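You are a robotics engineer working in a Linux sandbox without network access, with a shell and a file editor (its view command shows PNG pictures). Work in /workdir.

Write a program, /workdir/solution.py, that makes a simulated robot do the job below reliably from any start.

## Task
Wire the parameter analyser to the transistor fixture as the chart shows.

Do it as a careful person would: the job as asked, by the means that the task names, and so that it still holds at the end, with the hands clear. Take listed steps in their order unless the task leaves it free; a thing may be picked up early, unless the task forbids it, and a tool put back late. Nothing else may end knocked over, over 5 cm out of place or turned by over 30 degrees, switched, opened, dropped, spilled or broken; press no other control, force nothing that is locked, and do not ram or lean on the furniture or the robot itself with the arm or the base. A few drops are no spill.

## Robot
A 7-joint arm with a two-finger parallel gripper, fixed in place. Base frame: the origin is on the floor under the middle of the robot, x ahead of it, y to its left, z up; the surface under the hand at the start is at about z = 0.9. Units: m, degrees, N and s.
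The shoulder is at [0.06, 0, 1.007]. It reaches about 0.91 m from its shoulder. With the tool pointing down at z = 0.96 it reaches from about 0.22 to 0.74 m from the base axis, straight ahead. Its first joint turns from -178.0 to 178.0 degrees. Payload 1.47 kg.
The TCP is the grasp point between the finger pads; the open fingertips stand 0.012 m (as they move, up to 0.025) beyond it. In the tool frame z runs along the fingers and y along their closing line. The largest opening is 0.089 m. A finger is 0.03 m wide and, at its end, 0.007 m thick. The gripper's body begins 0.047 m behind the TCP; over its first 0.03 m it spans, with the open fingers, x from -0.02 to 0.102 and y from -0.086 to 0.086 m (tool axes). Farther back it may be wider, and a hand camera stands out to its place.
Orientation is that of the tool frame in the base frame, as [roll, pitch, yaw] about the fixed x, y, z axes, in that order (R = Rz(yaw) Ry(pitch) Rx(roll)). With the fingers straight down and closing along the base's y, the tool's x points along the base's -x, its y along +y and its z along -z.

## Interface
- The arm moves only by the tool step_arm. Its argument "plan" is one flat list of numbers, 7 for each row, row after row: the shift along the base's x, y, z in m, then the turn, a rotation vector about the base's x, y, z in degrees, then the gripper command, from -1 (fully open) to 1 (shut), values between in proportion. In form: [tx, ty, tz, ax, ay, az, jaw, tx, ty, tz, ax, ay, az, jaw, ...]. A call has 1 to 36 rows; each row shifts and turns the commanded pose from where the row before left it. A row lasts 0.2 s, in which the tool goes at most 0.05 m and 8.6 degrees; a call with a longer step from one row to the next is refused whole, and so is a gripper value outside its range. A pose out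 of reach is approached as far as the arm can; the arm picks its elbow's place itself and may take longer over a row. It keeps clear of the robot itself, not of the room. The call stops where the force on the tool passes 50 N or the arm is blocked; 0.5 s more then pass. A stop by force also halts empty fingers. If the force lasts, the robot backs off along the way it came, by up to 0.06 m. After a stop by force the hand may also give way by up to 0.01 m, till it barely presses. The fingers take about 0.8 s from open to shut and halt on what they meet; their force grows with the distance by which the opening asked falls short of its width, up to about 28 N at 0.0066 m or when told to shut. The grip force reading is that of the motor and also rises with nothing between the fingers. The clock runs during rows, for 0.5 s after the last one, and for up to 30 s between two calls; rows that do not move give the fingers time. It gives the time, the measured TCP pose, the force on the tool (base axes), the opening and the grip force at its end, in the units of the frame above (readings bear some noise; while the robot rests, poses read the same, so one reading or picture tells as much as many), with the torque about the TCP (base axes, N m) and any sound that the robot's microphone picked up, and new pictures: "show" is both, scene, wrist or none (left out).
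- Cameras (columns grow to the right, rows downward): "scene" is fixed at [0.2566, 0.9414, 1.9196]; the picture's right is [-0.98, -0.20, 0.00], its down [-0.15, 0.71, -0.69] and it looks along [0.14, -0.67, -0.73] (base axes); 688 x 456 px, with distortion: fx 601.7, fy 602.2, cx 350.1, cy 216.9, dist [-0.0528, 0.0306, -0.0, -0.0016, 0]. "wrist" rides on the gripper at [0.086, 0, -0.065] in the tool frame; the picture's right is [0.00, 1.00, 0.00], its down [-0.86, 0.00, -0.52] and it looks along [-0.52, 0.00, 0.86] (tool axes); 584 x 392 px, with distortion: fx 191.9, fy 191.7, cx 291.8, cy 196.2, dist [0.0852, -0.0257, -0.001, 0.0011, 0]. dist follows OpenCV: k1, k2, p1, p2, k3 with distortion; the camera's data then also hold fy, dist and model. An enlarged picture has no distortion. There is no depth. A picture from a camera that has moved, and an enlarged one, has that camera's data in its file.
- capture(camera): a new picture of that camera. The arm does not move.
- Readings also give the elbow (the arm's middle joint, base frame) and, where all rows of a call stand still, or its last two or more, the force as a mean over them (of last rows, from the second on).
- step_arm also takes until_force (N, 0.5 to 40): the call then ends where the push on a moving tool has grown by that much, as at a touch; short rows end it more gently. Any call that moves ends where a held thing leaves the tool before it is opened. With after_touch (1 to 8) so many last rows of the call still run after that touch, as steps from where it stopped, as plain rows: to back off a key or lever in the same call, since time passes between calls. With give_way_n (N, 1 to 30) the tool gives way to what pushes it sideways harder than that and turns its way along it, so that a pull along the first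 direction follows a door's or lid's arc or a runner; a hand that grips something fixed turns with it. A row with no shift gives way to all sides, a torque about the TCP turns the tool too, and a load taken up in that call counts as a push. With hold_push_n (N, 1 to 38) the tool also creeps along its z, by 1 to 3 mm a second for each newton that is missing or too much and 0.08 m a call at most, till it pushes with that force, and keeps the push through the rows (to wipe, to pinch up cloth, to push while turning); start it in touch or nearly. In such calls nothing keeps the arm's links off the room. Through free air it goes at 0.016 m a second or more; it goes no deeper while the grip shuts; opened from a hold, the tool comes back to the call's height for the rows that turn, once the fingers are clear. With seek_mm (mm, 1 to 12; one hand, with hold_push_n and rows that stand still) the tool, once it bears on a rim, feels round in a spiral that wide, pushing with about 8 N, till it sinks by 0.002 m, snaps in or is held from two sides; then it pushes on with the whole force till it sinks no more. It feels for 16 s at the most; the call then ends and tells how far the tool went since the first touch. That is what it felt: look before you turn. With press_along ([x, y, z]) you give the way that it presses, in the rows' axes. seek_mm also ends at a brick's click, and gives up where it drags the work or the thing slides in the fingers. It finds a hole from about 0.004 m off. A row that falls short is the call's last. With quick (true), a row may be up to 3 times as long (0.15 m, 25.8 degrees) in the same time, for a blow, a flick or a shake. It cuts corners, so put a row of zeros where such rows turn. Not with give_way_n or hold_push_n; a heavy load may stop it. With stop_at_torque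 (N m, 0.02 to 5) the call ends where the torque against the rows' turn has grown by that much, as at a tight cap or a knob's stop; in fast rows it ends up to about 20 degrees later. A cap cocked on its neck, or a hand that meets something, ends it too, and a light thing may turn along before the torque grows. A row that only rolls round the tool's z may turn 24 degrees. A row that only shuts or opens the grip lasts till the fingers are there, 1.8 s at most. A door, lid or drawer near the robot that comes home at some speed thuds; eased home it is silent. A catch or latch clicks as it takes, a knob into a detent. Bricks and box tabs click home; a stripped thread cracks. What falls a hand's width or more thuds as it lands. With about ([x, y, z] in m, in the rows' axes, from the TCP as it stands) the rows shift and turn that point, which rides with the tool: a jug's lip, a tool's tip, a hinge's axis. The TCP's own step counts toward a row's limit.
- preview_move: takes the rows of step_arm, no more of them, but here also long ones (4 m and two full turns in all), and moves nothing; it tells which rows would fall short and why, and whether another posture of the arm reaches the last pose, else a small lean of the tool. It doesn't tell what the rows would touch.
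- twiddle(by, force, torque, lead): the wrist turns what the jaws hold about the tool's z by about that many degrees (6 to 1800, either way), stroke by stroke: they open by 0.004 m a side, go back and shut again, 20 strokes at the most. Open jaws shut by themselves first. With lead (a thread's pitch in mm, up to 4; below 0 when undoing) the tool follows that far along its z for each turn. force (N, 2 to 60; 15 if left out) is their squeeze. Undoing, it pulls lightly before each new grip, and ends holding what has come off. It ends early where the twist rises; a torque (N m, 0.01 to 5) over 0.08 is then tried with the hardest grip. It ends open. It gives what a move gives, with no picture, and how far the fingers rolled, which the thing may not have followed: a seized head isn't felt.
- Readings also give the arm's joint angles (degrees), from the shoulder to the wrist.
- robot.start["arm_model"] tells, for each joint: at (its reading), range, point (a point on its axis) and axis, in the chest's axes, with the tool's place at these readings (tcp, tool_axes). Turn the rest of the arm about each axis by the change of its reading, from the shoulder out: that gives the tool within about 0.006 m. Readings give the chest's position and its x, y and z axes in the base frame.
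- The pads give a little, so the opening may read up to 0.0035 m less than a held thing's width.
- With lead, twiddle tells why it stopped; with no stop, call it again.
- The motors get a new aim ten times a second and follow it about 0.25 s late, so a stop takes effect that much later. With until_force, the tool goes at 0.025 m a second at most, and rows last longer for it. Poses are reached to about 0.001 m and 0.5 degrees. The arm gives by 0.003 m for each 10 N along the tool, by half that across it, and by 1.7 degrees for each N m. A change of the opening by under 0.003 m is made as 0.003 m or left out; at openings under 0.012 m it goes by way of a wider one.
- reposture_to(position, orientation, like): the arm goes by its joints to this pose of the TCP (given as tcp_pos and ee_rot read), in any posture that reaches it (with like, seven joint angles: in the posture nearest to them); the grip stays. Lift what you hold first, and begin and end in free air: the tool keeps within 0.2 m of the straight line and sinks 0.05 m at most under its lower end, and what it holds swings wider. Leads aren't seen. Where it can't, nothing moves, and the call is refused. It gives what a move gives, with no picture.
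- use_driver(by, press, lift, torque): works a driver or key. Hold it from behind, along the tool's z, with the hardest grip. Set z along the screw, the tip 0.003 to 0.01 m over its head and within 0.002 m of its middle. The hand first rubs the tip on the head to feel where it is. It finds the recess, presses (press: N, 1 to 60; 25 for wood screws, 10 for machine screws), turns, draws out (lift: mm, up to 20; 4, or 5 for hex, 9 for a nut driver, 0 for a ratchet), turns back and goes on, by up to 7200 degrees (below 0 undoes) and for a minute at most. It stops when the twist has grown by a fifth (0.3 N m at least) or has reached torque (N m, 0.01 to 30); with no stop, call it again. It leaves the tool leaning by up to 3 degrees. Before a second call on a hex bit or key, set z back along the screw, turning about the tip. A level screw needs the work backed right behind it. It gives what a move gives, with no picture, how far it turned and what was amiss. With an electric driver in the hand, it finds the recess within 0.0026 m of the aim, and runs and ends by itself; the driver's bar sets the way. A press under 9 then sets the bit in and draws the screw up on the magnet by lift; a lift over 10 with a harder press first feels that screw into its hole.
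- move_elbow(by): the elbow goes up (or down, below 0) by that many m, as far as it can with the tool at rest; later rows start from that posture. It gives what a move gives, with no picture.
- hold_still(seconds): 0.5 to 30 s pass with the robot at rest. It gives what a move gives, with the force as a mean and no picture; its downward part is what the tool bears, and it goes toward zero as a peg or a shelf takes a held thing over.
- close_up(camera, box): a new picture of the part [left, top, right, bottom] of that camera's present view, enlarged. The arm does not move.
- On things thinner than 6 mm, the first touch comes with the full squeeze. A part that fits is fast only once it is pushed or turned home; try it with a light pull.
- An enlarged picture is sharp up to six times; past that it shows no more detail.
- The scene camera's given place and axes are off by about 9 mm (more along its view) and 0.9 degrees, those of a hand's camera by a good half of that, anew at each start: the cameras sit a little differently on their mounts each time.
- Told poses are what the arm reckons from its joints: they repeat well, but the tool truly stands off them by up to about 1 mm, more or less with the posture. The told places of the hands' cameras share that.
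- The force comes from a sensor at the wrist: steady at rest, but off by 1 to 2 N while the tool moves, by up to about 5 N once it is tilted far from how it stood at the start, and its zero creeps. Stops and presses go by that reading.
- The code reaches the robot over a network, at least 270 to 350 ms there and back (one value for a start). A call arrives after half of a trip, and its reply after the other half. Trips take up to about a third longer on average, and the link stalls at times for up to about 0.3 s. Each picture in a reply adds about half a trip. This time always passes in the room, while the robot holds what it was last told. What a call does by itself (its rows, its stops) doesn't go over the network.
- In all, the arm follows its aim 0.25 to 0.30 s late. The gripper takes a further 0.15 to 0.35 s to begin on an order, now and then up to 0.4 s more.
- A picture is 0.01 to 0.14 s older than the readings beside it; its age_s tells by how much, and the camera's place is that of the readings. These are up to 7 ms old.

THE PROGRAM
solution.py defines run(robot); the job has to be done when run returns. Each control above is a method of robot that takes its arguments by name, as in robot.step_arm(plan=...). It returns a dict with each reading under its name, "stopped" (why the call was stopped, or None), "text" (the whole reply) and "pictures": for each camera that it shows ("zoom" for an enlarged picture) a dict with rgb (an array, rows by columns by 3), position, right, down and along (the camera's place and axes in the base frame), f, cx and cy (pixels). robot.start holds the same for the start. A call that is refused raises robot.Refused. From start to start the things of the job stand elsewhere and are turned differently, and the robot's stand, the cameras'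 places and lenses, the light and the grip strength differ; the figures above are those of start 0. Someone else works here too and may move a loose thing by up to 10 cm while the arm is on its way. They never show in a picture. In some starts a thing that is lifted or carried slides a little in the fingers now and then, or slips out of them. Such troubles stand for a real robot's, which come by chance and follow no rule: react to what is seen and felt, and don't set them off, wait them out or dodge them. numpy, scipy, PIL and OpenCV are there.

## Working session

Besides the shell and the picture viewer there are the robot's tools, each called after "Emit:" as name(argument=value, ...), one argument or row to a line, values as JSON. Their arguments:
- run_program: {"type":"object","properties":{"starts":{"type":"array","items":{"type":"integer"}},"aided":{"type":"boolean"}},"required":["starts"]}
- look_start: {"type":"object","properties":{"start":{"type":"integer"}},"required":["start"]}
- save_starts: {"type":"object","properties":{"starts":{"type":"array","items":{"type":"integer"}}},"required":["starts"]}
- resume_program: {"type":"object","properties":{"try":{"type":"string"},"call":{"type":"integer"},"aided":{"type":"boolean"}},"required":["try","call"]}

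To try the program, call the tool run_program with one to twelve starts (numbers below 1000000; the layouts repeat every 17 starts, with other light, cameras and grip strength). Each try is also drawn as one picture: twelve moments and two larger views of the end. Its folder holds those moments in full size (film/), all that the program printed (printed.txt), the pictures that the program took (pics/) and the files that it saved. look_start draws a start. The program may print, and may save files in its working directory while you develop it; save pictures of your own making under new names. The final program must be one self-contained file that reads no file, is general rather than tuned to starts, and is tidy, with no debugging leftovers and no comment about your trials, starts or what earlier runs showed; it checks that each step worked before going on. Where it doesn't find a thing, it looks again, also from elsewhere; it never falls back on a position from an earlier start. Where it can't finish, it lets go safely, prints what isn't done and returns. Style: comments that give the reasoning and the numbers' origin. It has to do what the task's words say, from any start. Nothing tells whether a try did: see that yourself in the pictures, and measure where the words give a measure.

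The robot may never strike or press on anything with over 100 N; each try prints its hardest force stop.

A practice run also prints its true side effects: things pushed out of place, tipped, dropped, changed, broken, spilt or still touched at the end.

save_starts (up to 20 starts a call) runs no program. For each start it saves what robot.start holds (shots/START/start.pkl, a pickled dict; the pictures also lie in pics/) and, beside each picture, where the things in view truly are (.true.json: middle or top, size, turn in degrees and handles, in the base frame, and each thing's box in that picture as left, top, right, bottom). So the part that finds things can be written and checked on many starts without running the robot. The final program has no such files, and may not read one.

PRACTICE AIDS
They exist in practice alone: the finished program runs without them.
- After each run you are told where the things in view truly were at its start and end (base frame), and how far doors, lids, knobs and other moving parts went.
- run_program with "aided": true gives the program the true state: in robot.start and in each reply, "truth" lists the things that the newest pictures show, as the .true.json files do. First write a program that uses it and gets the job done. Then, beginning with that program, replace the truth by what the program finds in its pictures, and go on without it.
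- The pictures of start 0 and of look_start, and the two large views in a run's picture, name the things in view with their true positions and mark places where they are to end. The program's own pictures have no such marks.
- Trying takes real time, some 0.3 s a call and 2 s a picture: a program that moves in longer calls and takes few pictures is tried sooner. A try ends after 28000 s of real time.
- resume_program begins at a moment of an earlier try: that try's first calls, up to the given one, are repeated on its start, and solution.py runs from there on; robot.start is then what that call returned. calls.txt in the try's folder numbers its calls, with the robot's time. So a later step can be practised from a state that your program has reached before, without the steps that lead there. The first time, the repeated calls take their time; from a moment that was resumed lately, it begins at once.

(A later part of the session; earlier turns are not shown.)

View /workdir/v/wrists0.png

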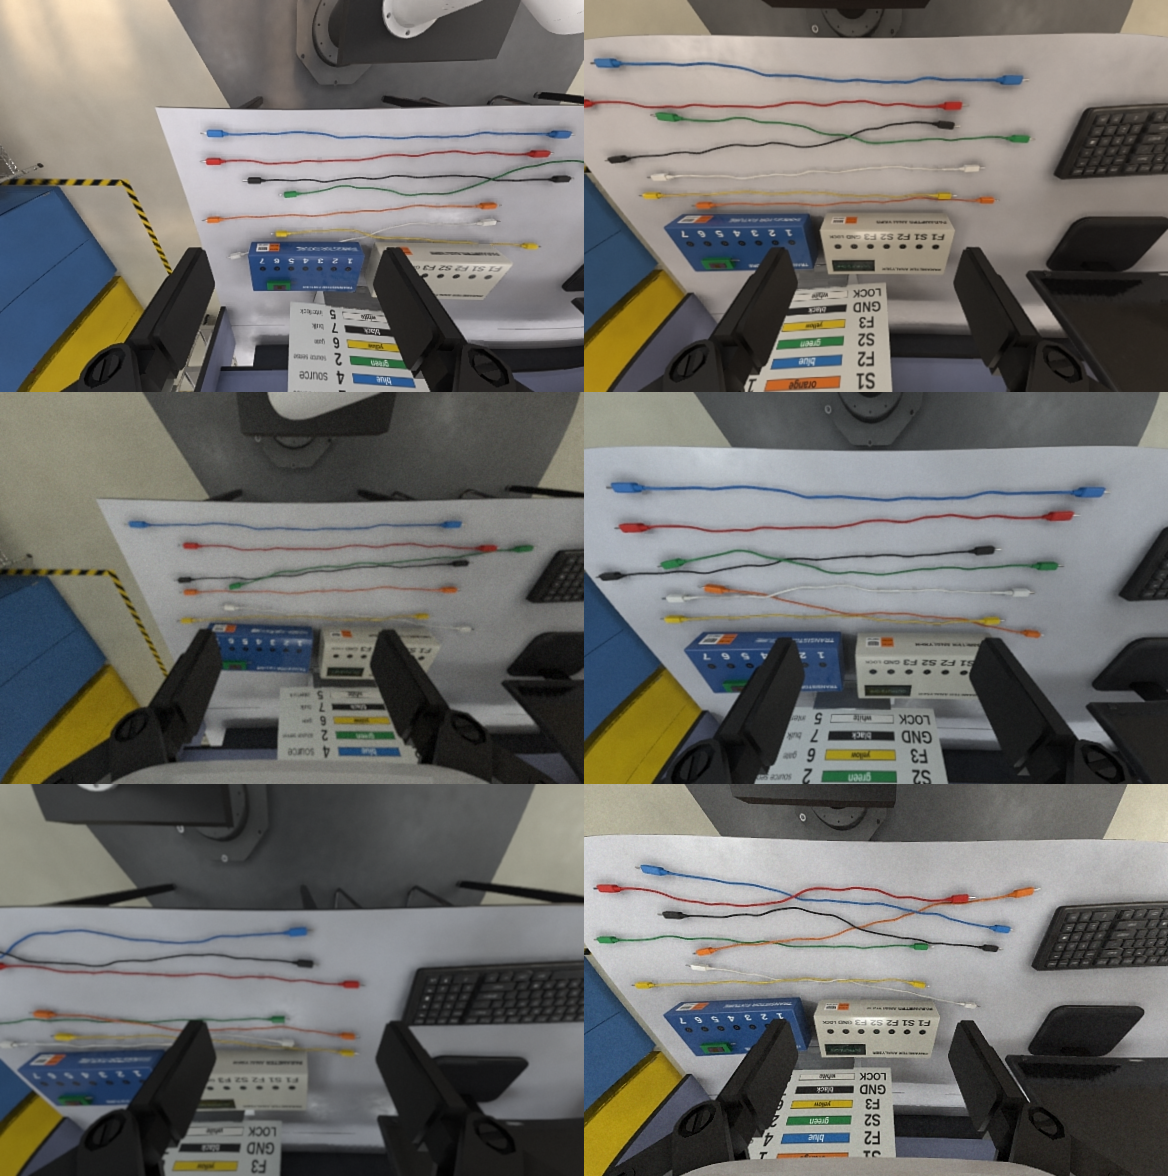

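View /workdir/v/wrists1.png

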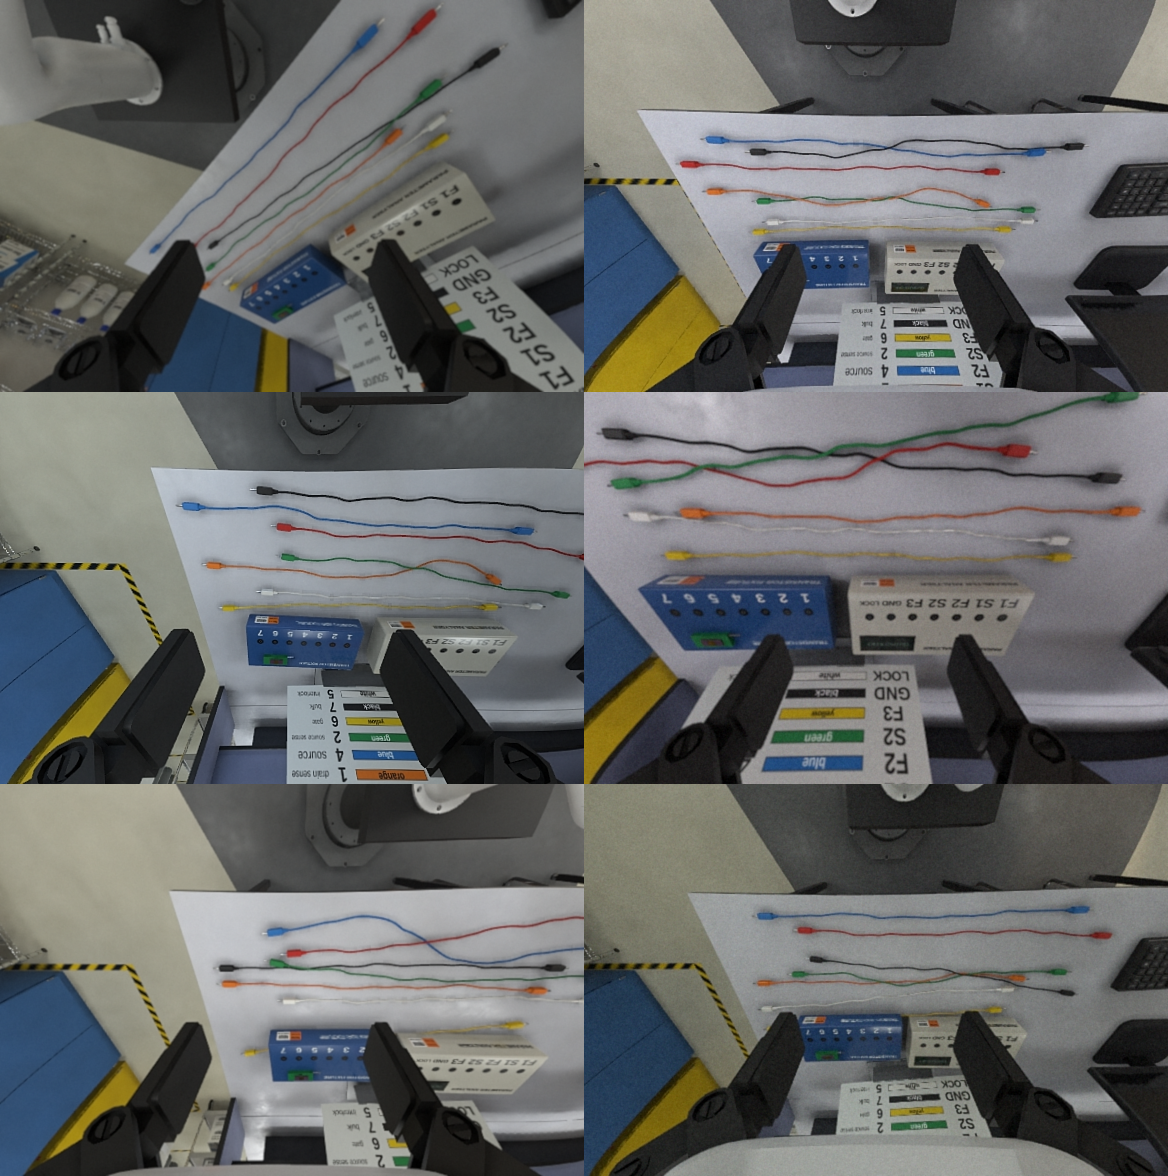

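View /workdir/v/wrists2.png

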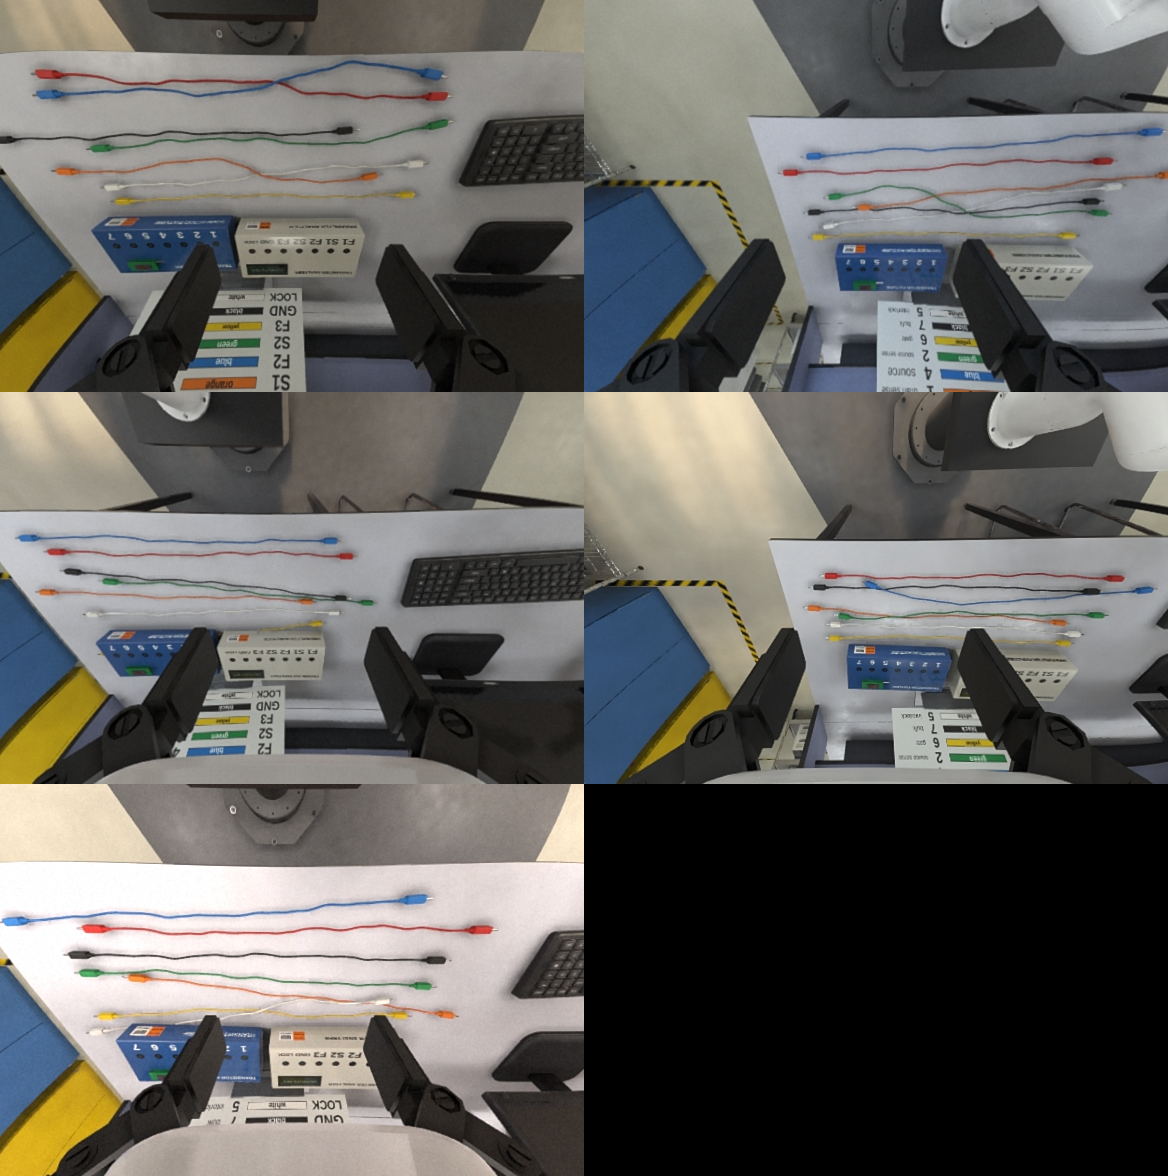

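```bash
cd /workdir && python3 -c "
import numpy as np, pickle
from scipy.spatial.transform import Rotation as Ro
np.set_printoptions(precision=3,suppress=True,linewidth=200)
for i in range(17):
    d=pickle.load(open(f'shots/{i}/start.pkl','rb'))
    R=Ro.from_euler('xyz',d['ee_rot'],degrees=True).as_matrix()
    p=d['pictures']['wrist']
    print(i,R.T@(p['position']-d['tcp_pos']),R.T@p['along'],R.T@p['right'],p['f'],p['cx'],p['cy'],p['dist'],p['rgb'].shape, d['gripper_width'], d['pictures']['scene']['f'])
"
cat > solution.py <<'EOF'
import numpy as np, cv2, pickle
from scipy.spatial.transform import Rotation as Ro
def run(robot):
    st=[robot.start]
    def go(p,R,jaw=-1,show=None):
        r=st[-1]
        p0=np.array(r['tcp_pos']);R0=Ro.from_euler('xyz',r['ee_rot'],degrees=True)
        d=np.array(p)-p0; w=(R*R0.inv()).as_rotvec(degrees=True)
        n=int(max(1,np.ceil(np.linalg.norm(d)/0.04),np.ceil(np.linalg.norm(w)/8)))
        kw=dict(show=show) if show else {}
        r=robot.step_arm(plan=[float(x) for x in list(d/n)+list(w/n)+[jaw]]*n,**kw)
        st.append(r); print(r['text']); return r
    D=Ro.from_euler('xyz',[180,0,180],degrees=True)
    go([0.55,-0.2,1.12],D,show='both')
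    r=robot.close_up(camera='wrist',box=[200,150,400,284]); print({k:v for k,v in r['pictures']['zoom'].items() if k!='rgb'}, r['pictures']['zoom']['rgb'].shape, r['text'])
    go([0.62,-0.2,1.06],D,show='both')
    r=robot.close_up(camera='wrist',box=[200,150,400,284])
    go([0.62,0.12,1.06],D,show='both')
    r=robot.close_up(camera='wrist',box=[200,150,400,284])
    go([0.45,0.214,1.0],D,show='both')
    r=robot.close_up(camera='wrist',box=[242,130,342,197])
    r=robot.close_up(camera='scene',box=[280,260,360,313])
    r=robot.close_up(camera='scene',box=[80,0,330,230])
    r=robot.close_up(camera='scene',box=[160,80,360,320])
    print(robot.preview_move(plan=[0,0,0,0,0,0,-1]))
    print([a for a in dir(robot) if not a.startswith('_')])
EOF
```

```text
0 [ 0.087  0.    -0.066] [-0.516  0.001  0.856] [ 0.001  1.    -0.001] 191.9 291.8 196.2 [ 0.085 -0.026 -0.001  0.001  0.   ] (392, 584, 3) 0.0888 601.7
1 [ 0.086  0.001 -0.066] [-0.516  0.001  0.857] [ 0.001  1.    -0.   ] 191.9 291.8 196.2 [ 0.085 -0.026 -0.001  0.001  0.   ] (392, 584, 3) 0.089 601.7
2 [ 0.085 -0.    -0.065] [-0.517  0.002  0.856] [ 0.001  1.    -0.001] 191.9 291.8 196.2 [ 0.085 -0.026 -0.001  0.001  0.   ] (392, 584, 3) 0.0888 409.7
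3 [ 0.087  0.    -0.066] [-0.517  0.002  0.856] [ 0.001  1.    -0.002] 191.9 291.8 196.2 [ 0.085 -0.026 -0.001  0.001  0.   ] (392, 584, 3) 0.0888 511.0
4 [ 0.085  0.    -0.065] [-0.516 -0.002  0.857] [-0.     1.     0.002] 191.9 291.8 196.2 [ 0.085 -0.026 -0.001  0.001  0.   ] (392, 584, 3) 0.0888 513.8
5 [ 0.086  0.    -0.066] [-0.518 -0.002  0.855] [-0.     1.     0.002] 191.9 291.8 196.2 [ 0.085 -0.026 -0.001  0.001  0.   ] (392, 584, 3) 0.0887 475.1
6 [ 0.086 -0.    -0.066] [-0.516  0.001  0.857] [ 0.001  1.    -0.001] 191.9 291.8 196.2 [ 0.085 -0.026 -0.001  0.001  0.   ] (392, 584, 3) 0.0887 525.1
7 [ 0.086 -0.    -0.065] [-0.517 -0.001  0.856] [0.001 1.    0.002] 191.9 291.8 196.2 [ 0.085 -0.026 -0.001  0.001  0.   ] (392, 584, 3) 0.0888 540.3
8 [ 0.087 -0.    -0.065] [-0.518 -0.     0.855] [0. 1. 0.] 191.9 291.8 196.2 [ 0.085 -0.026 -0.001  0.001  0.   ] (392, 584, 3) 0.0889 487.6
9 [ 0.087 -0.    -0.065] [-0.517  0.001  0.856] [ 0.001  1.    -0.001] 191.9 291.8 196.2 [ 0.085 -0.026 -0.001  0.001  0.   ] (392, 584, 3) 0.0887 565.0
10 [ 0.086  0.    -0.065] [-0.518  0.     0.856] [-0.     1.    -0.001] 191.9 291.8 196.2 [ 0.085 -0.026 -0.001  0.001  0.   ] (392, 584, 3) 0.0888 432.1
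11 [ 0.086  0.    -0.066] [-0.516  0.002  0.857] [ 0.001  1.    -0.002] 191.9 291.8 196.2 [ 0.085 -0.026 -0.001  0.001  0.   ] (392, 584, 3) 0.0888 601.7
12 [ 0.086  0.001 -0.066] [-0.517 -0.001  0.856] [-0.001  1.    -0.   ] 191.9 291.8 196.2 [ 0.085 -0.026 -0.001  0.001  0.   ] (392, 584, 3) 0.0888 498.8
13 [ 0.086 -0.    -0.065] [-0.516 -0.001  0.857] [-0.001  1.     0.   ] 191.9 291.8 196.2 [ 0.085 -0.026 -0.001  0.001  0.   ] (392, 584, 3) 0.0888 543.2
14 [ 0.085  0.    -0.065] [-0.517  0.002  0.856] [ 0.002  1.    -0.001] 191.9 291.8 196.2 [ 0.085 -0.026 -0.001  0.001  0.   ] (392, 584, 3) 0.0888 590.3
15 [ 0.087  0.001 -0.065] [-0.517  0.001  0.856] [ 0.001  1.    -0.   ] 191.9 291.8 196.2 [ 0.085 -0.026 -0.001  0.001  0.   ] (392, 584, 3) 0.0889 586.7
16 [ 0.086  0.001 -0.065] [-0.517 -0.     0.856] [0. 1. 0.] 191.9 291.8 196.2 [ 0.085 -0.026 -0.001  0.001  0.   ] (392, 584, 3) 0.0889 528.4
```

Emit:
run_program(
  starts=[0],
  aided=true,
)

```text
start 0: the program ran to its end; ended at 16 s after 12 calls; force stops 0; side effects: none; picture: runs/002_start0/film.png
truly, at the start (base frame, m): red lead middle [0.335, -0.083, 0.902]; red plug middle [0.328, 0.249, 0.906], turned 1.0 degrees; red plug middle [0.341, -0.415, 0.906], turned -179.0 degrees; orange lead middle [0.477, -0.117, 0.902]; orange plug middle [0.453, 0.214, 0.906], turned 4.0 degrees; orange plug middle [0.498, -0.448, 0.906], turned -176.0 degrees; blue lead middle [0.288, -0.068, 0.902]; blue plug middle [0.29, 0.265, 0.906], turned -1.0 degrees; blue plug middle [0.283, -0.399, 0.906], turned 179.0 degrees; green lead middle [0.396, 0.073, 0.903]; green plug middle [0.355, 0.392, 0.906], turned -11.0 degrees; green plug middle [0.422, -0.252, 0.906], turned -174.0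 degrees; yellow lead middle [0.56, 0.053, 0.903]; yellow plug middle [0.582, 0.384, 0.906], turned -3.0 degrees; yellow plug middle [0.546, -0.276, 0.906], turned -178.0 degrees; black lead middle [0.384, -0.002, 0.902]
truly, at the end (base frame, m): red lead middle [0.335, -0.083, 0.902]; red plug middle [0.328, 0.249, 0.906], turned 1.0 degrees; red plug middle [0.341, -0.415, 0.906], turned -179.0 degrees; orange lead middle [0.477, -0.117, 0.902]; orange plug middle [0.453, 0.214, 0.906], turned 4.0 degrees; orange plug middle [0.498, -0.448, 0.906], turned -176.0 degrees; blue lead middle [0.288, -0.068, 0.902]; blue plug middle [0.29, 0.265, 0.906], turned -1.0 degrees; blue plug middle [0.283, -0.399, 0.906], turned 179.0 degrees; green lead middle [0.396, 0.073, 0.903]; green plug middle [0.355, 0.392, 0.906], turned -11.0 degrees; yellow lead middle [0.56, 0.053, 0.903]; yellow plug middle [0.582, 0.384, 0.906], turned -3.0 degrees; yellow plug middle [0.546, -0.276, 0.906], turned -178.0 degrees; black lead middle [0.384, -0.002, 0.902]; black plug middle [0.385, 0.33, 0.906], turned 3.0 degrees
entre': [0.335, -0.083, 0.902], 'corners': [[0.329, 0.224, 0.906], [0.34, -0.39, 0.906], [0.34, -0.39, 0.906], [0.329, 0.224, 0.906]], 'top_z': 0.906}, {'name': 'red plug', 'centre': [0.328, 0.249, 0.906], 'size': [0.013, 0.013, 0.054], 'yaw': 1.0, 'tilt': 90, 'foot_top_z': [0.9, 0.913]}, {'name': 'red plug', 'centre': [0.341, -0.415, 0.906], 'size': [0.013, 0.013, 0.054], 'yaw': -179.0, 'tilt': 90, 'foot_top_z': [0.9, 0.913]}, {'name': 'orange lead', 'centre': [0.477, -0.117, 0.902], 'corners': [[0.455, 0.189, 0.906], [0.496, -0.423, 0.906], [0.496, -0.423, 0.906], [0.455, 0.189, 0.906]], 'top_z': 0.906}, {'name': 'orange plug', 'centre': [0.453, 0.214, 0.906], 'size':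 [0.013, 0.013, 0.054], 'yaw': 4.0, 'tilt': 90, 'foot_top_z': [0.9, 0.913]}, {'name': 'orange plug', 'centre': [0.498, -0.448, 0.906], 'size': [0.013, 0.013, 0.054], 'yaw': -176.0, 'tilt': 90, 'foot_top_z': [0.9, 0.913]}, {'name': 'blue lead', 'centre': [0.288, -0.068, 0.902], 'corners': [[0.29, 0.24, 0.906], [0.283, -0.374, 0.906], [0.283, -0.374, 0.906], [0.29, 0.24, 0.906]], 'top_z': 0.906}, {'name': 'blue plug', 'centre': [0.29, 0.265, 0.906], 'size': [0.013, 0.013, 0.054], 'yaw': -1.0, 'tilt': 90, 'foot_top_z': [0.9, 0.913]}, {'name': 'blue plug', 'centre': [0.283, -0.399, 0.906], 'size': [0.013, 0.013, 0.054], 'yaw': 179.0, 'tilt': 90, 'foot_top_z': [0.9, 0.913]}, {'name': 'green lead', 'centre': [0.396, 0.073, 0.903], 'corners': [[0.35, 0.367, 0.906], [0.42, -0.227, 0.906], [0.42, -0.227, 0.906], [0.35, 0.367, 0.906]], 'top_z': 0.906}, {'name': 'green plug', 'centre': [0.355, 0.392, 0.906], 'size': [0.013, 0.013, 0.054], 'yaw': -11.0, 'tilt': 90, 'foot_top_z': [0.9, 0.913]}, {'name': 'yellow lead', 'centre': [0.56, 0.053, 0.903], 'corners': [[0.545, -0.251, 0.907], [0.545, -0.251, 0.907], [0.581, 0.359, 0.906], [0.581, 0.359, 0.906]], 'top_z': 0.907}, {'name': 'yellow plug', 'centre': [0.582, 0.384, 0.906], 'size': [0.013, 0.013, 0.054], 'yaw': -3.0, 'tilt': 90, 'foot_top_z': [0.9, 0.913]}, {'name': 'yellow plug', 'centre': [0.546, -0.276, 0.906], 'size': [0.013, 0.013, 0.054], 'yaw': -178.0, 'tilt': 90, 'foot_top_z': [0.9, 0.913]}, {'name': 'black lead', 'centre': [0.384, -0.002, 0.902], 'corners': [[0.386, 0.305, 0.907], [0.386, -0.308, 0.906], [0.386, -0.308, 0.906], [0.386, 0.305, 0.907]], 'top_z': 0.907}, {'name': 'black plug', 'centre': [0.385, 0.33, 0.906], 'size': [0.013, 0.013, 0.054], 'yaw': 3.0, 'tilt': 90, 'foot_top_z': [0.9, 0.913]}], 'pictures': {}}
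['Refused', 'start']
```

```bash
cd /workdir && ls -R runs/002_start0 | head -60; cut -c1-400 runs/002_start0/printed.txt | head -90; cat runs/002_start0/calls.txt | cut -c1-200
```

```text
runs/002_start0:
calls.txt
film
film.png
pics
printed.txt
solution.py

runs/002_start0/film:
00_0s.png
01_0s.png
02_3s.png
03_3s.png
04_6s.png
05_6s.png
06_10s.png
07_10s.png
08_14s.png
09_14s.png
10_16s.png
11_16s.png

runs/002_start0/pics:
000_scene.json
000_scene.png
000_wrist.json
000_wrist.png
001_scene.json
001_scene.png
001_wrist.json
001_wrist.png
002_zoom.json
002_zoom.png
003_scene.json
003_scene.png
003_wrist.json
003_wrist.png
004_zoom.json
004_zoom.png
005_scene.json
005_scene.png
005_wrist.json
005_wrist.png
006_zoom.json
006_zoom.png
007_scene.json
007_scene.png
007_wrist.json
007_wrist.png
008_zoom.json
008_zoom.png
009_zoom.json
009_zoom.png
010_zoom.json
010_zoom.png
011_zoom.json
011_zoom.png
t: 3.2
tcp_pos: [0.5485, -0.2004, 1.121]
ee_rot: [-180.0, 0.0, -180.0]
wrist_force: [-0.2, -0.2, -0.5]
moment: [0.02, -0.03, 0.0]
gripper_width: 0.0888
grip_force: 0.0
joint angles: [-22.2, 11.8, -0.2, 76.9, 0.0, 91.3, 157.7]
elbow: [0.1629, -0.0421, 1.2831]
joints allow a turn about the tool's z of: [20.0, -340.0]
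chest position: [-0.0001, 0.0001, 1.007]
chest axes: [[1.0, 0.0, 0.0], [0.0, 1.0, 0.0], [0.0, 0.0, 1.0]]
{'position': array([ 0.4618, -0.2003,  1.1865]), 'right': array([-1.1e-03,  1.0e+00,  7.0e-04]), 'down': array([8.562e-01, 6.000e-04, 5.166e-01]), 'along': array([ 0.5166,  0.0012, -0.8562]), 'f': 567.0, 'cx': 269.6, 'cy': 135.7, 'age_s': 0.017} (391, 584, 3) 2.95 times; it has an f, cx and cy of its own
t: 5.6
tcp_pos: [0.621, -0.1998, 1.0596]
ee_rot: [-180.0, -0.1, -180.0]
wrist_force: [0.0, 0.4, -0.1]
moment: [-0.05, 0.0, 0.0]
gripper_width: 0.0888
grip_force: 0.1
joint angles: [-19.7, 25.5, 0.2, 67.7, -0.1, 86.9, 160.4]
elbow: [0.2238, -0.0581, 1.2491]
joints allow a turn about the tool's z of: [20.0, -350.0]
chest position: [-0.0001, 0.0001, 1.007]
chest axes: [[1.0, 0.0, 0.0], [0.0, 1.0, 0.0], [0.0, 0.0, 1.0]]
t: 9.8
tcp_pos: [0.6208, 0.1183, 1.0592]
ee_rot: [-180.0, -0.1, -180.0]
wrist_force: [0.0, -0.1, -0.3]
moment: [0.01, 0.0, 0.0]
gripper_width: 0.0888
grip_force: 0.1
joint angles: [54.8, 32.3, -63.3, 74.9, 28.5, 89.4, 175.1]
elbow: [0.1999, 0.1169, 1.2421]
joints allow a turn about the tool's z of: [0.0, -360.0]
chest position: [-0.0001, 0.0001, 1.007]
chest axes: [[1.0, 0.0, 0.0], [0.0, 1.0, 0.0], [0.0, 0.0, 1.0]]
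t: 13.6
tcp_pos: [0.449, 0.2149, 0.9999]
ee_rot: [-180.0, 0.3, -180.0]
wrist_force: [0.2, 0.2, 0.1]
moment: [-0.03, 0.02, 0.0]
gripper_width: 0.0888
grip_force: 0.1
joint angles: [115.3, 44.4, -107.7, 115.2, 42.1, 83.2, 175.5]
elbow: [0.022, 0.196, 1.2281]
joints allow a turn about the tool's z of: [10.0, -360.0]
chest position: [-0.0001, 0.0001, 1.007]
chest axes: [[1.0, 0.0, 0.0], [0.0, 1.0, 0.0], [0.0, 0.0, 1.0]]
{'stopped': None, 'text': 'every row is in reach', 'every row is in reach': '', 'truth': [{'name': 'red lead', 'centre': [0.335, -0.083, 0.902], 'corners': [[0.329, 0.224, 0.906], [0.34, -0.39, 0.906], [0.34, -0.39, 0.906], [0.329, 0.224, 0.906]], 'top_z': 0.906}, {'name': 'red plug', 'centre': [0.328, 0.249, 0.906], 'size': [0.013, 0.013, 0.054], 'yaw': 1.0, 'tilt': 90, 'foot_top_z': [0.9, 0.913]
['Refused', 'start']
1 3.2 s step_arm
2 3.8 s close_up
3 5.6 s step_arm
4 6.3 s close_up
5 9.8 s step_arm
6 10.4 s close_up
7 13.6 s step_arm
8 14.2 s close_up
9 14.7 s close_up
10 15.2 s close_up
11 15.7 s close_up
12 16.2 s preview_move
```

View /workdir/runs/002_start0/film.png

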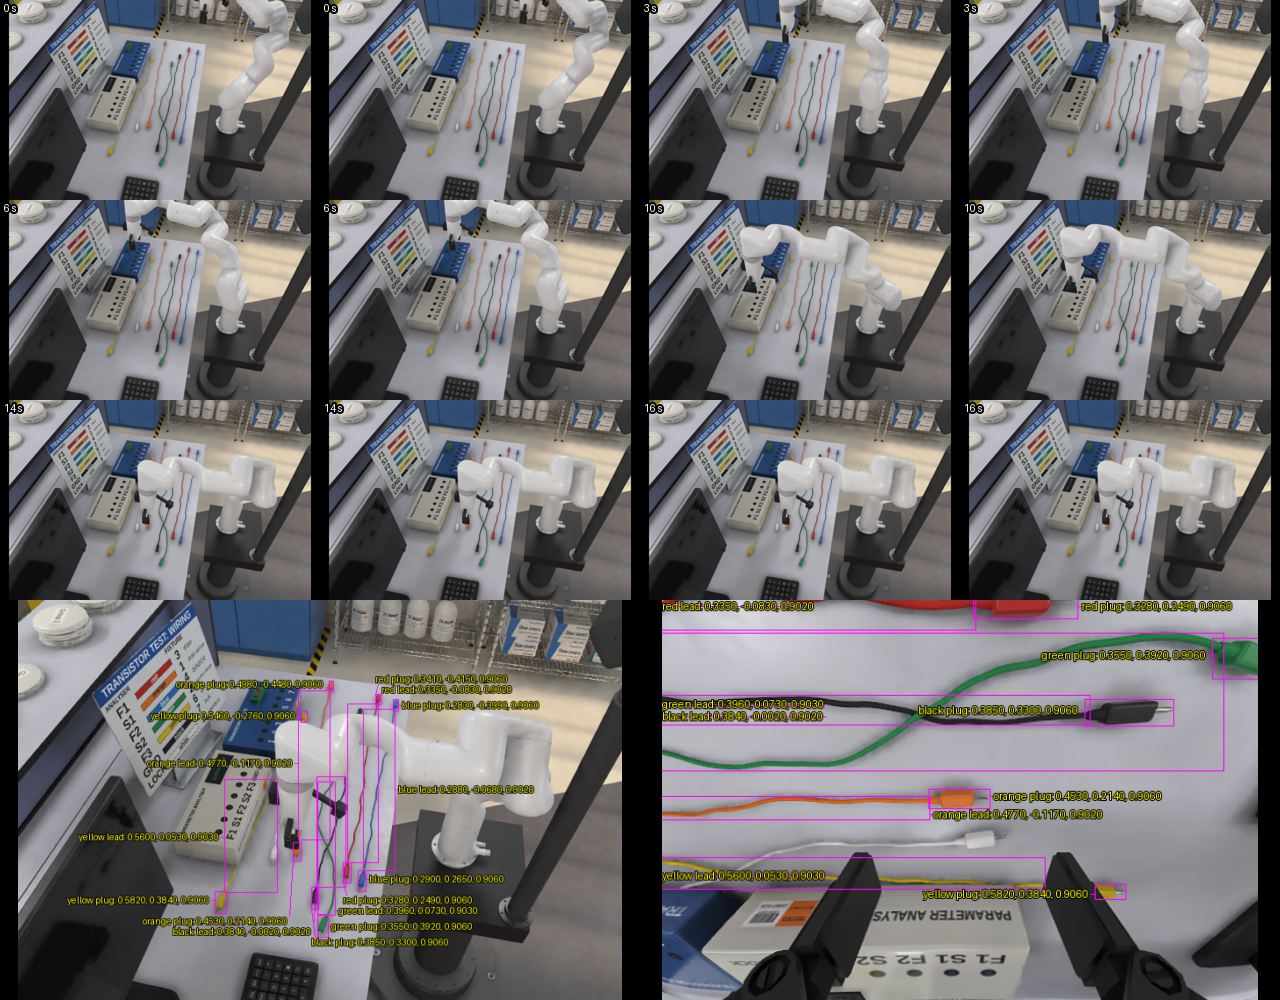

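```bash
cd /workdir && cat > mont.py <<'EOF'
import sys, cv2, numpy as np
def mont(files,out,cols=2,scale=1.0,label=True):
    ims=[cv2.imread(f) if isinstance(f,str) else f for f in files]
    ims=[cv2.resize(i,None,fx=scale,fy=scale,interpolation=cv2.INTER_AREA if scale<1 else cv2.INTER_CUBIC) if scale!=1 else i.copy() for i in ims]
    h=max(i.shape[0] for i in ims);w=max(i.shape[1] for i in ims)
    rows=(len(ims)+cols-1)//cols
    M=np.zeros((rows*h,cols*w,3),np.uint8)
    for k,i in enumerate(ims):
        if label and isinstance(files[k],str): cv2.putText(i,files[k].split('/')[-1][:-4],(3,14),0,0.45,(0,255,255),1,cv2.LINE_AA)
        M[k//cols*h:k//cols*h+i.shape[0],k%cols*w:k%cols*w+i.shape[1]]=i
    cv2.imwrite(out,M)
if __name__=='__main__':
    mont(sys.argv[4:],sys.argv[1],int(sys.argv[2]),float(sys.argv[3]))
EOF
P=runs/002_start0/pics; python3 mont.py v/a.png 2 1 $P/003_wrist.png $P/004_zoom.png $P/005_wrist.png $P/006_zoom.png $P/007_wrist.png $P/008_zoom.png;  python3 mont.py v/b.png 3 0.8 $P/009_zoom.png $P/010_zoom.png $P/011_zoom.png
```

```text
(no output)
```

View /workdir/v/a.png

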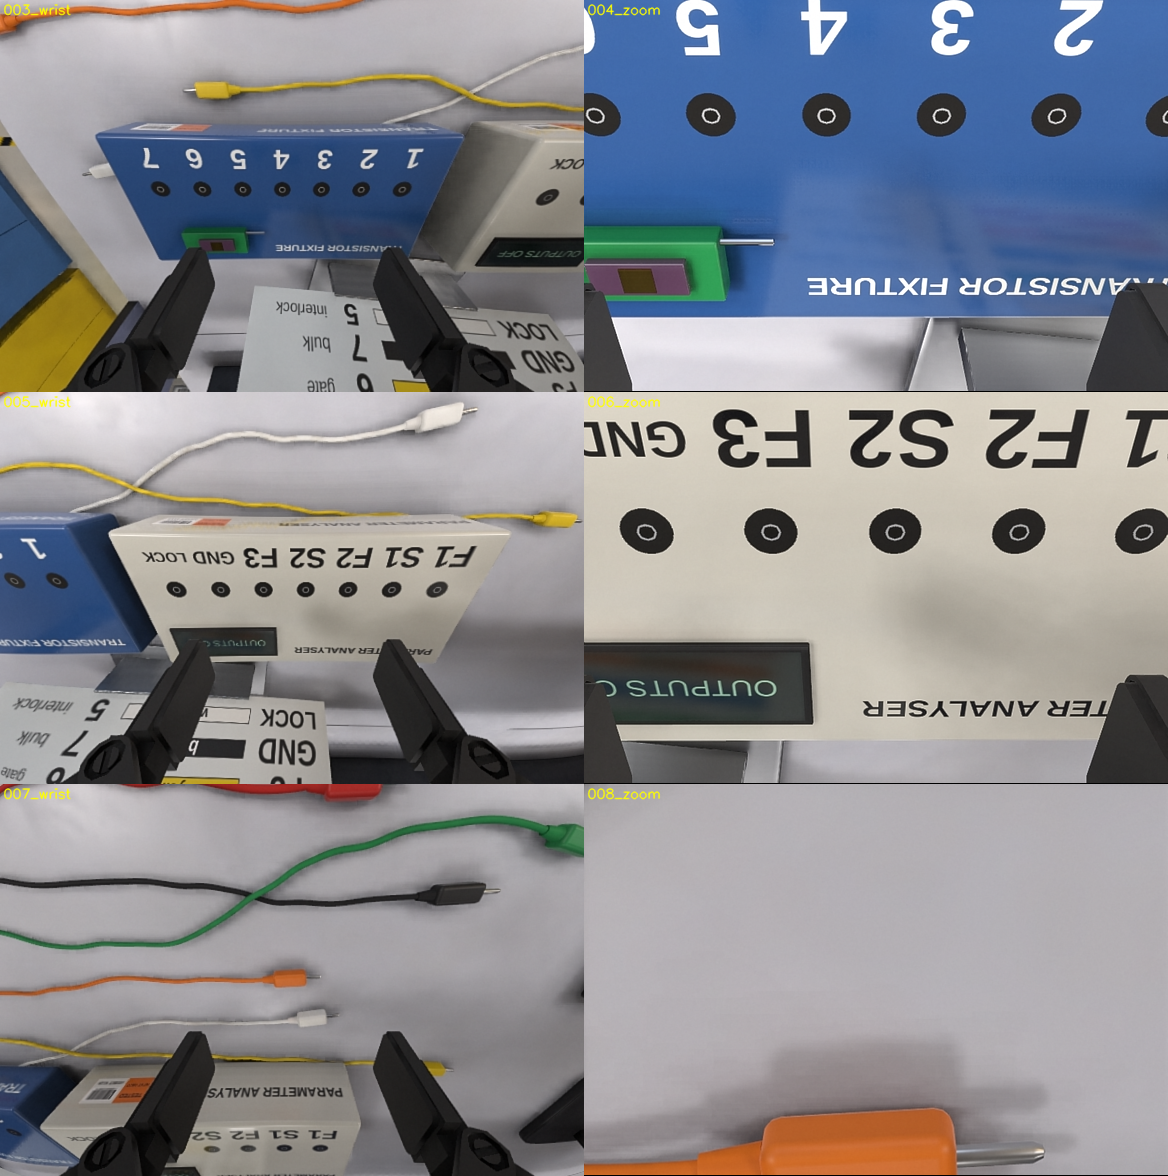

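View /workdir/v/b.png

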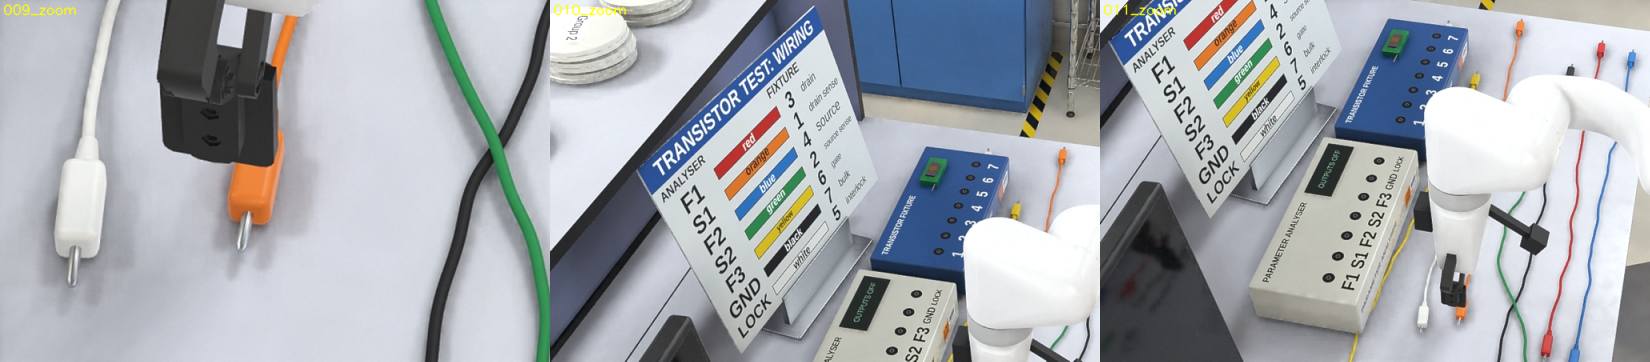

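```bash
cd /workdir
cat > lib.py <<'EOF'
import numpy as np, cv2, pickle
from scipy.spatial.transform import Rotation as Ro
def rot(r): return Ro.from_euler('xyz',r['ee_rot'],degrees=True).as_matrix()
def frame(z,x):
    z=np.array(z,float);z/=np.linalg.norm(z);x=np.array(x,float);x-=z*(x@z);x/=np.linalg.norm(x)
    return np.column_stack([x,np.cross(z,x),z])
def lean(az,tilt):
    "tool x horizontal part along az (deg), z leaning by tilt toward az"
    a=np.array([np.cos(np.radians(az)),np.sin(np.radians(az)),0]);t=np.radians(tilt);Z=np.array([0,0,1.])
    return frame(a*np.sin(t)-Z*np.cos(t),a*np.cos(t)+Z*np.sin(t))
class Arm:
    def __init__(s,robot): s.robot=robot; s.r=robot.start; s.jaw=-1; s.log=[]
    @property
    def p(s): return np.array(s.r['tcp_pos'])
    @property
    def R(s): return rot(s.r)
    def say(s,tag=''):
        r=s.r
        extra=[l for l in r['text'].split('\n') if l.split(':')[0] not in ('t','tcp_pos','ee_rot','wrist_force','moment','gripper_width','grip_force','joint angles','elbow','chest position','chest axes') and 'joints allow' not in l]
        print(tag,'t',r['t'],r['tcp_pos'],r['ee_rot'],'F',r['wrist_force'],'M',r['moment'],'w',r['gripper_width'],r['grip_force'],'q',r['joint angles'],r['stopped'],extra)
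    def go(s,p=None,R=None,jaw=None,v=0.04,w=8,tag='',**kw):
        if jaw is not None: s.jaw=jaw
        d=np.zeros(3) if p is None else np.array(p)-s.p
        a=np.zeros(3) if R is None else Ro.from_matrix(R@s.R.T).as_rotvec(degrees=True)
        n=int(max(1,np.ceil(np.linalg.norm(d)/v),np.ceil(np.linalg.norm(a)/w)))
        assert n<=36
        s.r=s.robot.step_arm(plan=[float(x) for x in list(d/n)+list(a/n)+[s.jaw]]*n,**kw); s.say(tag); return s.r
    def rep(s,p,R,like=None,tag=''):
        kw=dict(like=like) if like is not None else {}
        s.r=s.robot.reposture_to(position=[float(x) for x in p],orientation=[float(x) for x in Ro.from_matrix(R).as_euler('xyz',degrees=True)],**kw); s.say(tag); return s.r
    def keep(s,r,name=''):
        for c,pic in r['pictures'].items(): s.log.append(dict(name=name,cam=c,pic=pic,p=s.p,R=s.R,q=s.r['joint angles'],w=s.r['gripper_width']))
    def snap(s,cam='wrist',name=''):
        r=s.robot.capture(camera=cam); s.keep(r,name); return r['pictures'][cam]
    def zoom(s,box,cam='wrist',name=''):
        r=s.robot.close_up(camera=cam,box=[int(b) for b in box]); s.keep(r,name); return r['pictures']['zoom']
    def zoom_at(s,P,half,cam='scene',name=''):
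        pic=s.robot.start['pictures']['scene']
        if cam=='wrist':
            st=s.robot.start; R0=rot(st); pic=dict(st['pictures']['wrist'])
            pic['position']=s.p+s.R@R0.T@(pic['position']-st['tcp_pos'])
            for k in ('right','down','along'): pic[k]=s.R@R0.T@pic[k]
        u,v=project(pic,np.array(P)[None])[0]; H,W=pic['rgb'].shape[:2]; hv=half*H/W
        u=np.clip(u,half,W-half);v=np.clip(v,hv,H-hv)
        return s.zoom([u-half,v-hv,u+half,v+hv],cam,name)
    def save(s): pickle.dump(s.log,open('log.pkl','wb'))
def project(pic,P):
    Q=(P-pic['position'])@np.column_stack([pic['right'],pic['down'],pic['along']])
    x=Q[...,0]/Q[...,2];y=Q[...,1]/Q[...,2]
    if 'dist' in pic:
        k1,k2,p1,p2,k3=pic['dist'];r2=x*x+y*y;f=1+k1*r2+k2*r2**2+k3*r2**3
        x,y=x*f+2*p1*x*y+p2*(r2+2*x*x),y*f+p1*(r2+2*y*y)+2*p2*x*y
    return np.stack([pic['f']*x+pic['cx'],pic.get('fy',pic['f'])*y+pic['cy']],-1)
EOF
cat > exp1.py <<'EOF'
def run(robot):
    A=Arm(robot)
    A.go([0.40,0.0,1.25],lean(180,0))
    A.rep([0.45,0,1.2],lean(0,0),like=[0,-20,0,80,0,100,0]); A.snap()
    A.go([0.42,0,1.25],lean(0,30)); A.snap()
    for y in (0.11,-0.2):
        for az,tilt,x,z in ((0,31,0.60,1.04),(0,45,0.58,1.04),(60,25,0.60,1.05),(-60,25,0.60,1.05)):
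            A.go([x,y,z],lean(az,tilt)); A.snap(); A.zoom([146,30,438,226])
    A.go([0.5,0,1.15],lean(0,30))
    for w in (0.04,0.025,0.013):
        A.go(jaw=1-2*w/0.089); A.snap(); A.zoom_at(A.p,58)
    A.go(jaw=1); A.snap(); A.zoom_at(A.p,58)
    A.go([0.33,-0.0,1.0],lean(0,0)); A.snap('scene'); A.zoom_at(A.p+[0,0,0.05],100)
    A.go([0.245,-0.0,0.95],lean(0,0));
    A.go([0.245,-0.0,0.90],lean(0,0),v=0.003,until_force=3)
    A.go(A.p+[0,0,0.04])
    A.save()
EOF
cat lib.py exp1.py > solution.py
```

```text
(no output)
```

Emit:
run_program(
  starts=[1],
)

```text
start 1: the program ran to its end; ended at 58 s after 48 calls; force stops 0; side effects: none; picture: runs/003_start1/film.png
truly, at the start (base frame, m): red lead middle [0.335, -0.087, 0.902]; red plug middle [0.334, 0.245, 0.906], turned 0.0 degrees; red plug middle [0.335, -0.419, 0.906], turned -180.0 degrees; orange lead middle [0.545, 0.034, 0.902]; orange plug middle [0.537, 0.366, 0.906], turned 1.0 degrees; orange plug middle [0.55, -0.298, 0.906], turned -179.0 degrees; blue lead middle [0.289, 0.002, 0.902]; blue plug middle [0.299, 0.334, 0.906], turned -2.0 degrees; blue plug middle [0.275, -0.33, 0.906], turned 178.0 degrees; green lead middle [0.382, 0.055, 0.903]; green plug middle [0.396, 0.386, 0.906], turned -4.0 degrees; green plug middle [0.358, -0.274, 0.906], turned 174.0 degrees; yellow lead middle [0.523, -0.065, 0.902]; yellow plug middle [0.524, 0.267, 0.906], turned 0.0 degrees; yellow plug middle [0.524, -0.397, 0.906], turned -180.0 degrees; black lead middle [0.402, -0.087, 0.902]
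truly, at the end (base frame, m): red lead middle [0.335, -0.087, 0.902]; red plug middle [0.334, 0.245, 0.906], turned 0.0 degrees; red plug middle [0.335, -0.419, 0.906], turned -180.0 degrees; orange lead middle [0.545, 0.034, 0.902]; orange plug middle [0.537, 0.366, 0.906], turned 1.0 degrees; orange plug middle [0.55, -0.298, 0.906], turned -179.0 degrees; blue lead middle [0.289, 0.002, 0.902]; blue plug middle [0.299, 0.334, 0.906], turned -2.0 degrees; blue plug middle [0.275, -0.33, 0.906], turned 178.0 degrees; green lead middle [0.382, 0.055, 0.903]; green plug middle [0.396, 0.386, 0.906], turned -4.0 degrees; green plug middle [0.358, -0.274, 0.906], turned 174.0 degrees; yellow lead middle [0.523, -0.065, 0.902]; yellow plug middle [0.524, 0.267, 0.906], turned 0.0 degrees; yellow plug middle [0.524, -0.397, 0.906], turned -180.0 degrees; black lead middle [0.402, -0.087, 0.902]
.0401] [179.6, -31.1, 0.4] F [0.5, -0.2, 0.4] M [-0.01, 0.09, 0.0] w 0.089 0.0 q [10.3, -0.7, -33.3, 116.7, 18.9, 36.3, -35.9] None []
 t 27.9 [0.5798, -0.2003, 1.0405] [-179.8, -44.9, -0.5] F [0.4, -0.3, 0.3] M [-0.01, 0.1, 0.02] w 0.089 0.1 q [13.5, -9.4, -34.9, 130.5, 35.9, 18.3, -53.2] None []
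 t 31.2 [0.5994, -0.2006, 1.0494] [-180.0, -25.0, 59.9] F [-0.1, -0.6, 0.5] M [0.04, 0.02, 0.01] w 0.089 0.0 q [3.7, 23.5, -44.5, 82.1, 41.0, 86.5, -103.7] None []
 t 36.0 [0.5997, -0.1997, 1.0506] [-179.7, -25.2, -60.0] F [0.3, -0.3, 0.3] M [0.03, 0.04, -0.01] w 0.089 0.2 q [40.2, 8.6, -58.2, 104.8, -12.0, 52.4, 49.2] None []
 t 39.3 [0.4992, 0.0003, 1.1498] [179.7, -29.7, 0.4] F [0.6, -0.4, 0.8] M [0.04, 0.13, 0.02] w 0.089 0.0 q [52.9, -39.6, -36.4, 123.8, -35.0, 62.9, 26.0] None []
 t 41.3 [0.4997, -0.0, 1.1494] [179.8, -29.5, 0.4] F [0.4, -0.6, 0.3] M [0.05, 0.08, 0.04] w 0.0397 0.0 q [52.9, -39.5, -36.5, 123.7, -34.9, 62.9, 26.0] None ['mean force: [0.35, -0.43, 0.37]']
 t 43.6 [0.4997, -0.0, 1.1494] [179.8, -29.5, 0.4] F [0.3, -0.3, 0.4] M [0.01, 0.08, 0.01] w 0.025 0.0 q [52.9, -39.5, -36.5, 123.7, -34.9, 62.9, 26.0] None ['mean force: [0.33, -0.52, 0.36]']
 t 45.9 [0.4997, 0.0001, 1.1494] [179.8, -29.6, 0.4] F [0.5, -0.6, 0.4] M [0.05, 0.1, 0.04] w 0.0128 0.0 q [52.9, -39.5, -36.5, 123.7, -34.9, 62.9, 26.0] None ['mean force: [0.31, -0.52, 0.36]']
 t 48.3 [0.4997, 0.0001, 1.1494] [179.8, -29.6, 0.4] F [0.3, -0.5, 0.5] M [0.03, 0.08, 0.03] w 0.0 22.9 q [52.9, -39.5, -36.5, 123.7, -34.9, 62.9, 26.0] None ['mean force: [0.3, -0.52, 0.33]']
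 t 51.2 [0.3298, -0.0002, 0.9994] [179.8, -0.3, -0.1] F [-0.2, 0.1, 0.3] M [-0.02, -0.03, 0.01] w 0.0 23.1 q [45.9, -52.5, -33.1, 145.6, -26.2, 82.6, 27.9] None []
 t 53.8 [0.2453, 0.0002, 0.95] [180.0, 0.0, -0.1] F [0.2, 0.0, 0.3] M [-0.01, 0.03, 0.0] w 0.0 22.5 q [37.9, -72.9, -27.0, 162.9, -25.8, 88.2, 30.4] None []
 t 56.8 [0.2452, 0.0004, 0.9241] [180.0, 0.1, -0.1] F [-0.3, 0.1, 0.7] M [0.01, 0.0, 0.0] w 0.0 22.8 q [36.1, -72.9, -29.3, 167.0, -28.1, 84.4, 29.8] stopped in row 11: the force on the tool changed by as much as was asked; the commanded pose now lies on the row's line, as far along as the tool got ["stopped in row 11: the force on the tool changed by as much as was asked; the commanded pose now lies on the row's line, as far along as the tool got"]
 t 58.0 [0.2451, 0.0003, 0.9643] [180.0, 0.0, -0.1] F [0.0, 0.2, 0.0] M [-0.03, 0.0, -0.01] w 0.0 22.7 q [37.6, -71.9, -25.2, 160.7, -23.9, 89.5, 29.6] None []
```

```bash
cd /workdir; ls runs/003_start1 runs/003_start1/pics | grep -v json | tr '\n' ' '; P=runs/003_start1/pics; python3 mont.py v/a.png 3 0.8 $(ls $P/*.png | sed -n '3,8p;17,20p')  ; python3 mont.py v/b.png 3 0.8 $(ls $P/*.png | tail -10|head -10) 
```

```text
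runs/003_start1: calls.txt film film.png log.pkl pics printed.txt solution.py  runs/003_start1/pics: 000_scene.png 000_wrist.png 004_wrist.png 006_wrist.png 009_wrist.png 010_zoom.png 012_wrist.png 013_zoom.png 016_wrist.png 017_zoom.png 020_wrist.png 021_zoom.png 023_wrist.png 024_zoom.png 027_wrist.png 028_zoom.png 030_wrist.png 031_zoom.png 034_wrist.png 035_zoom.png 039_wrist.png 040_zoom.png 042_wrist.png 043_zoom.png 045_wrist.png 046_zoom.png 049_wrist.png 050_zoom.png 052_scene.png 053_zoom.png 
```

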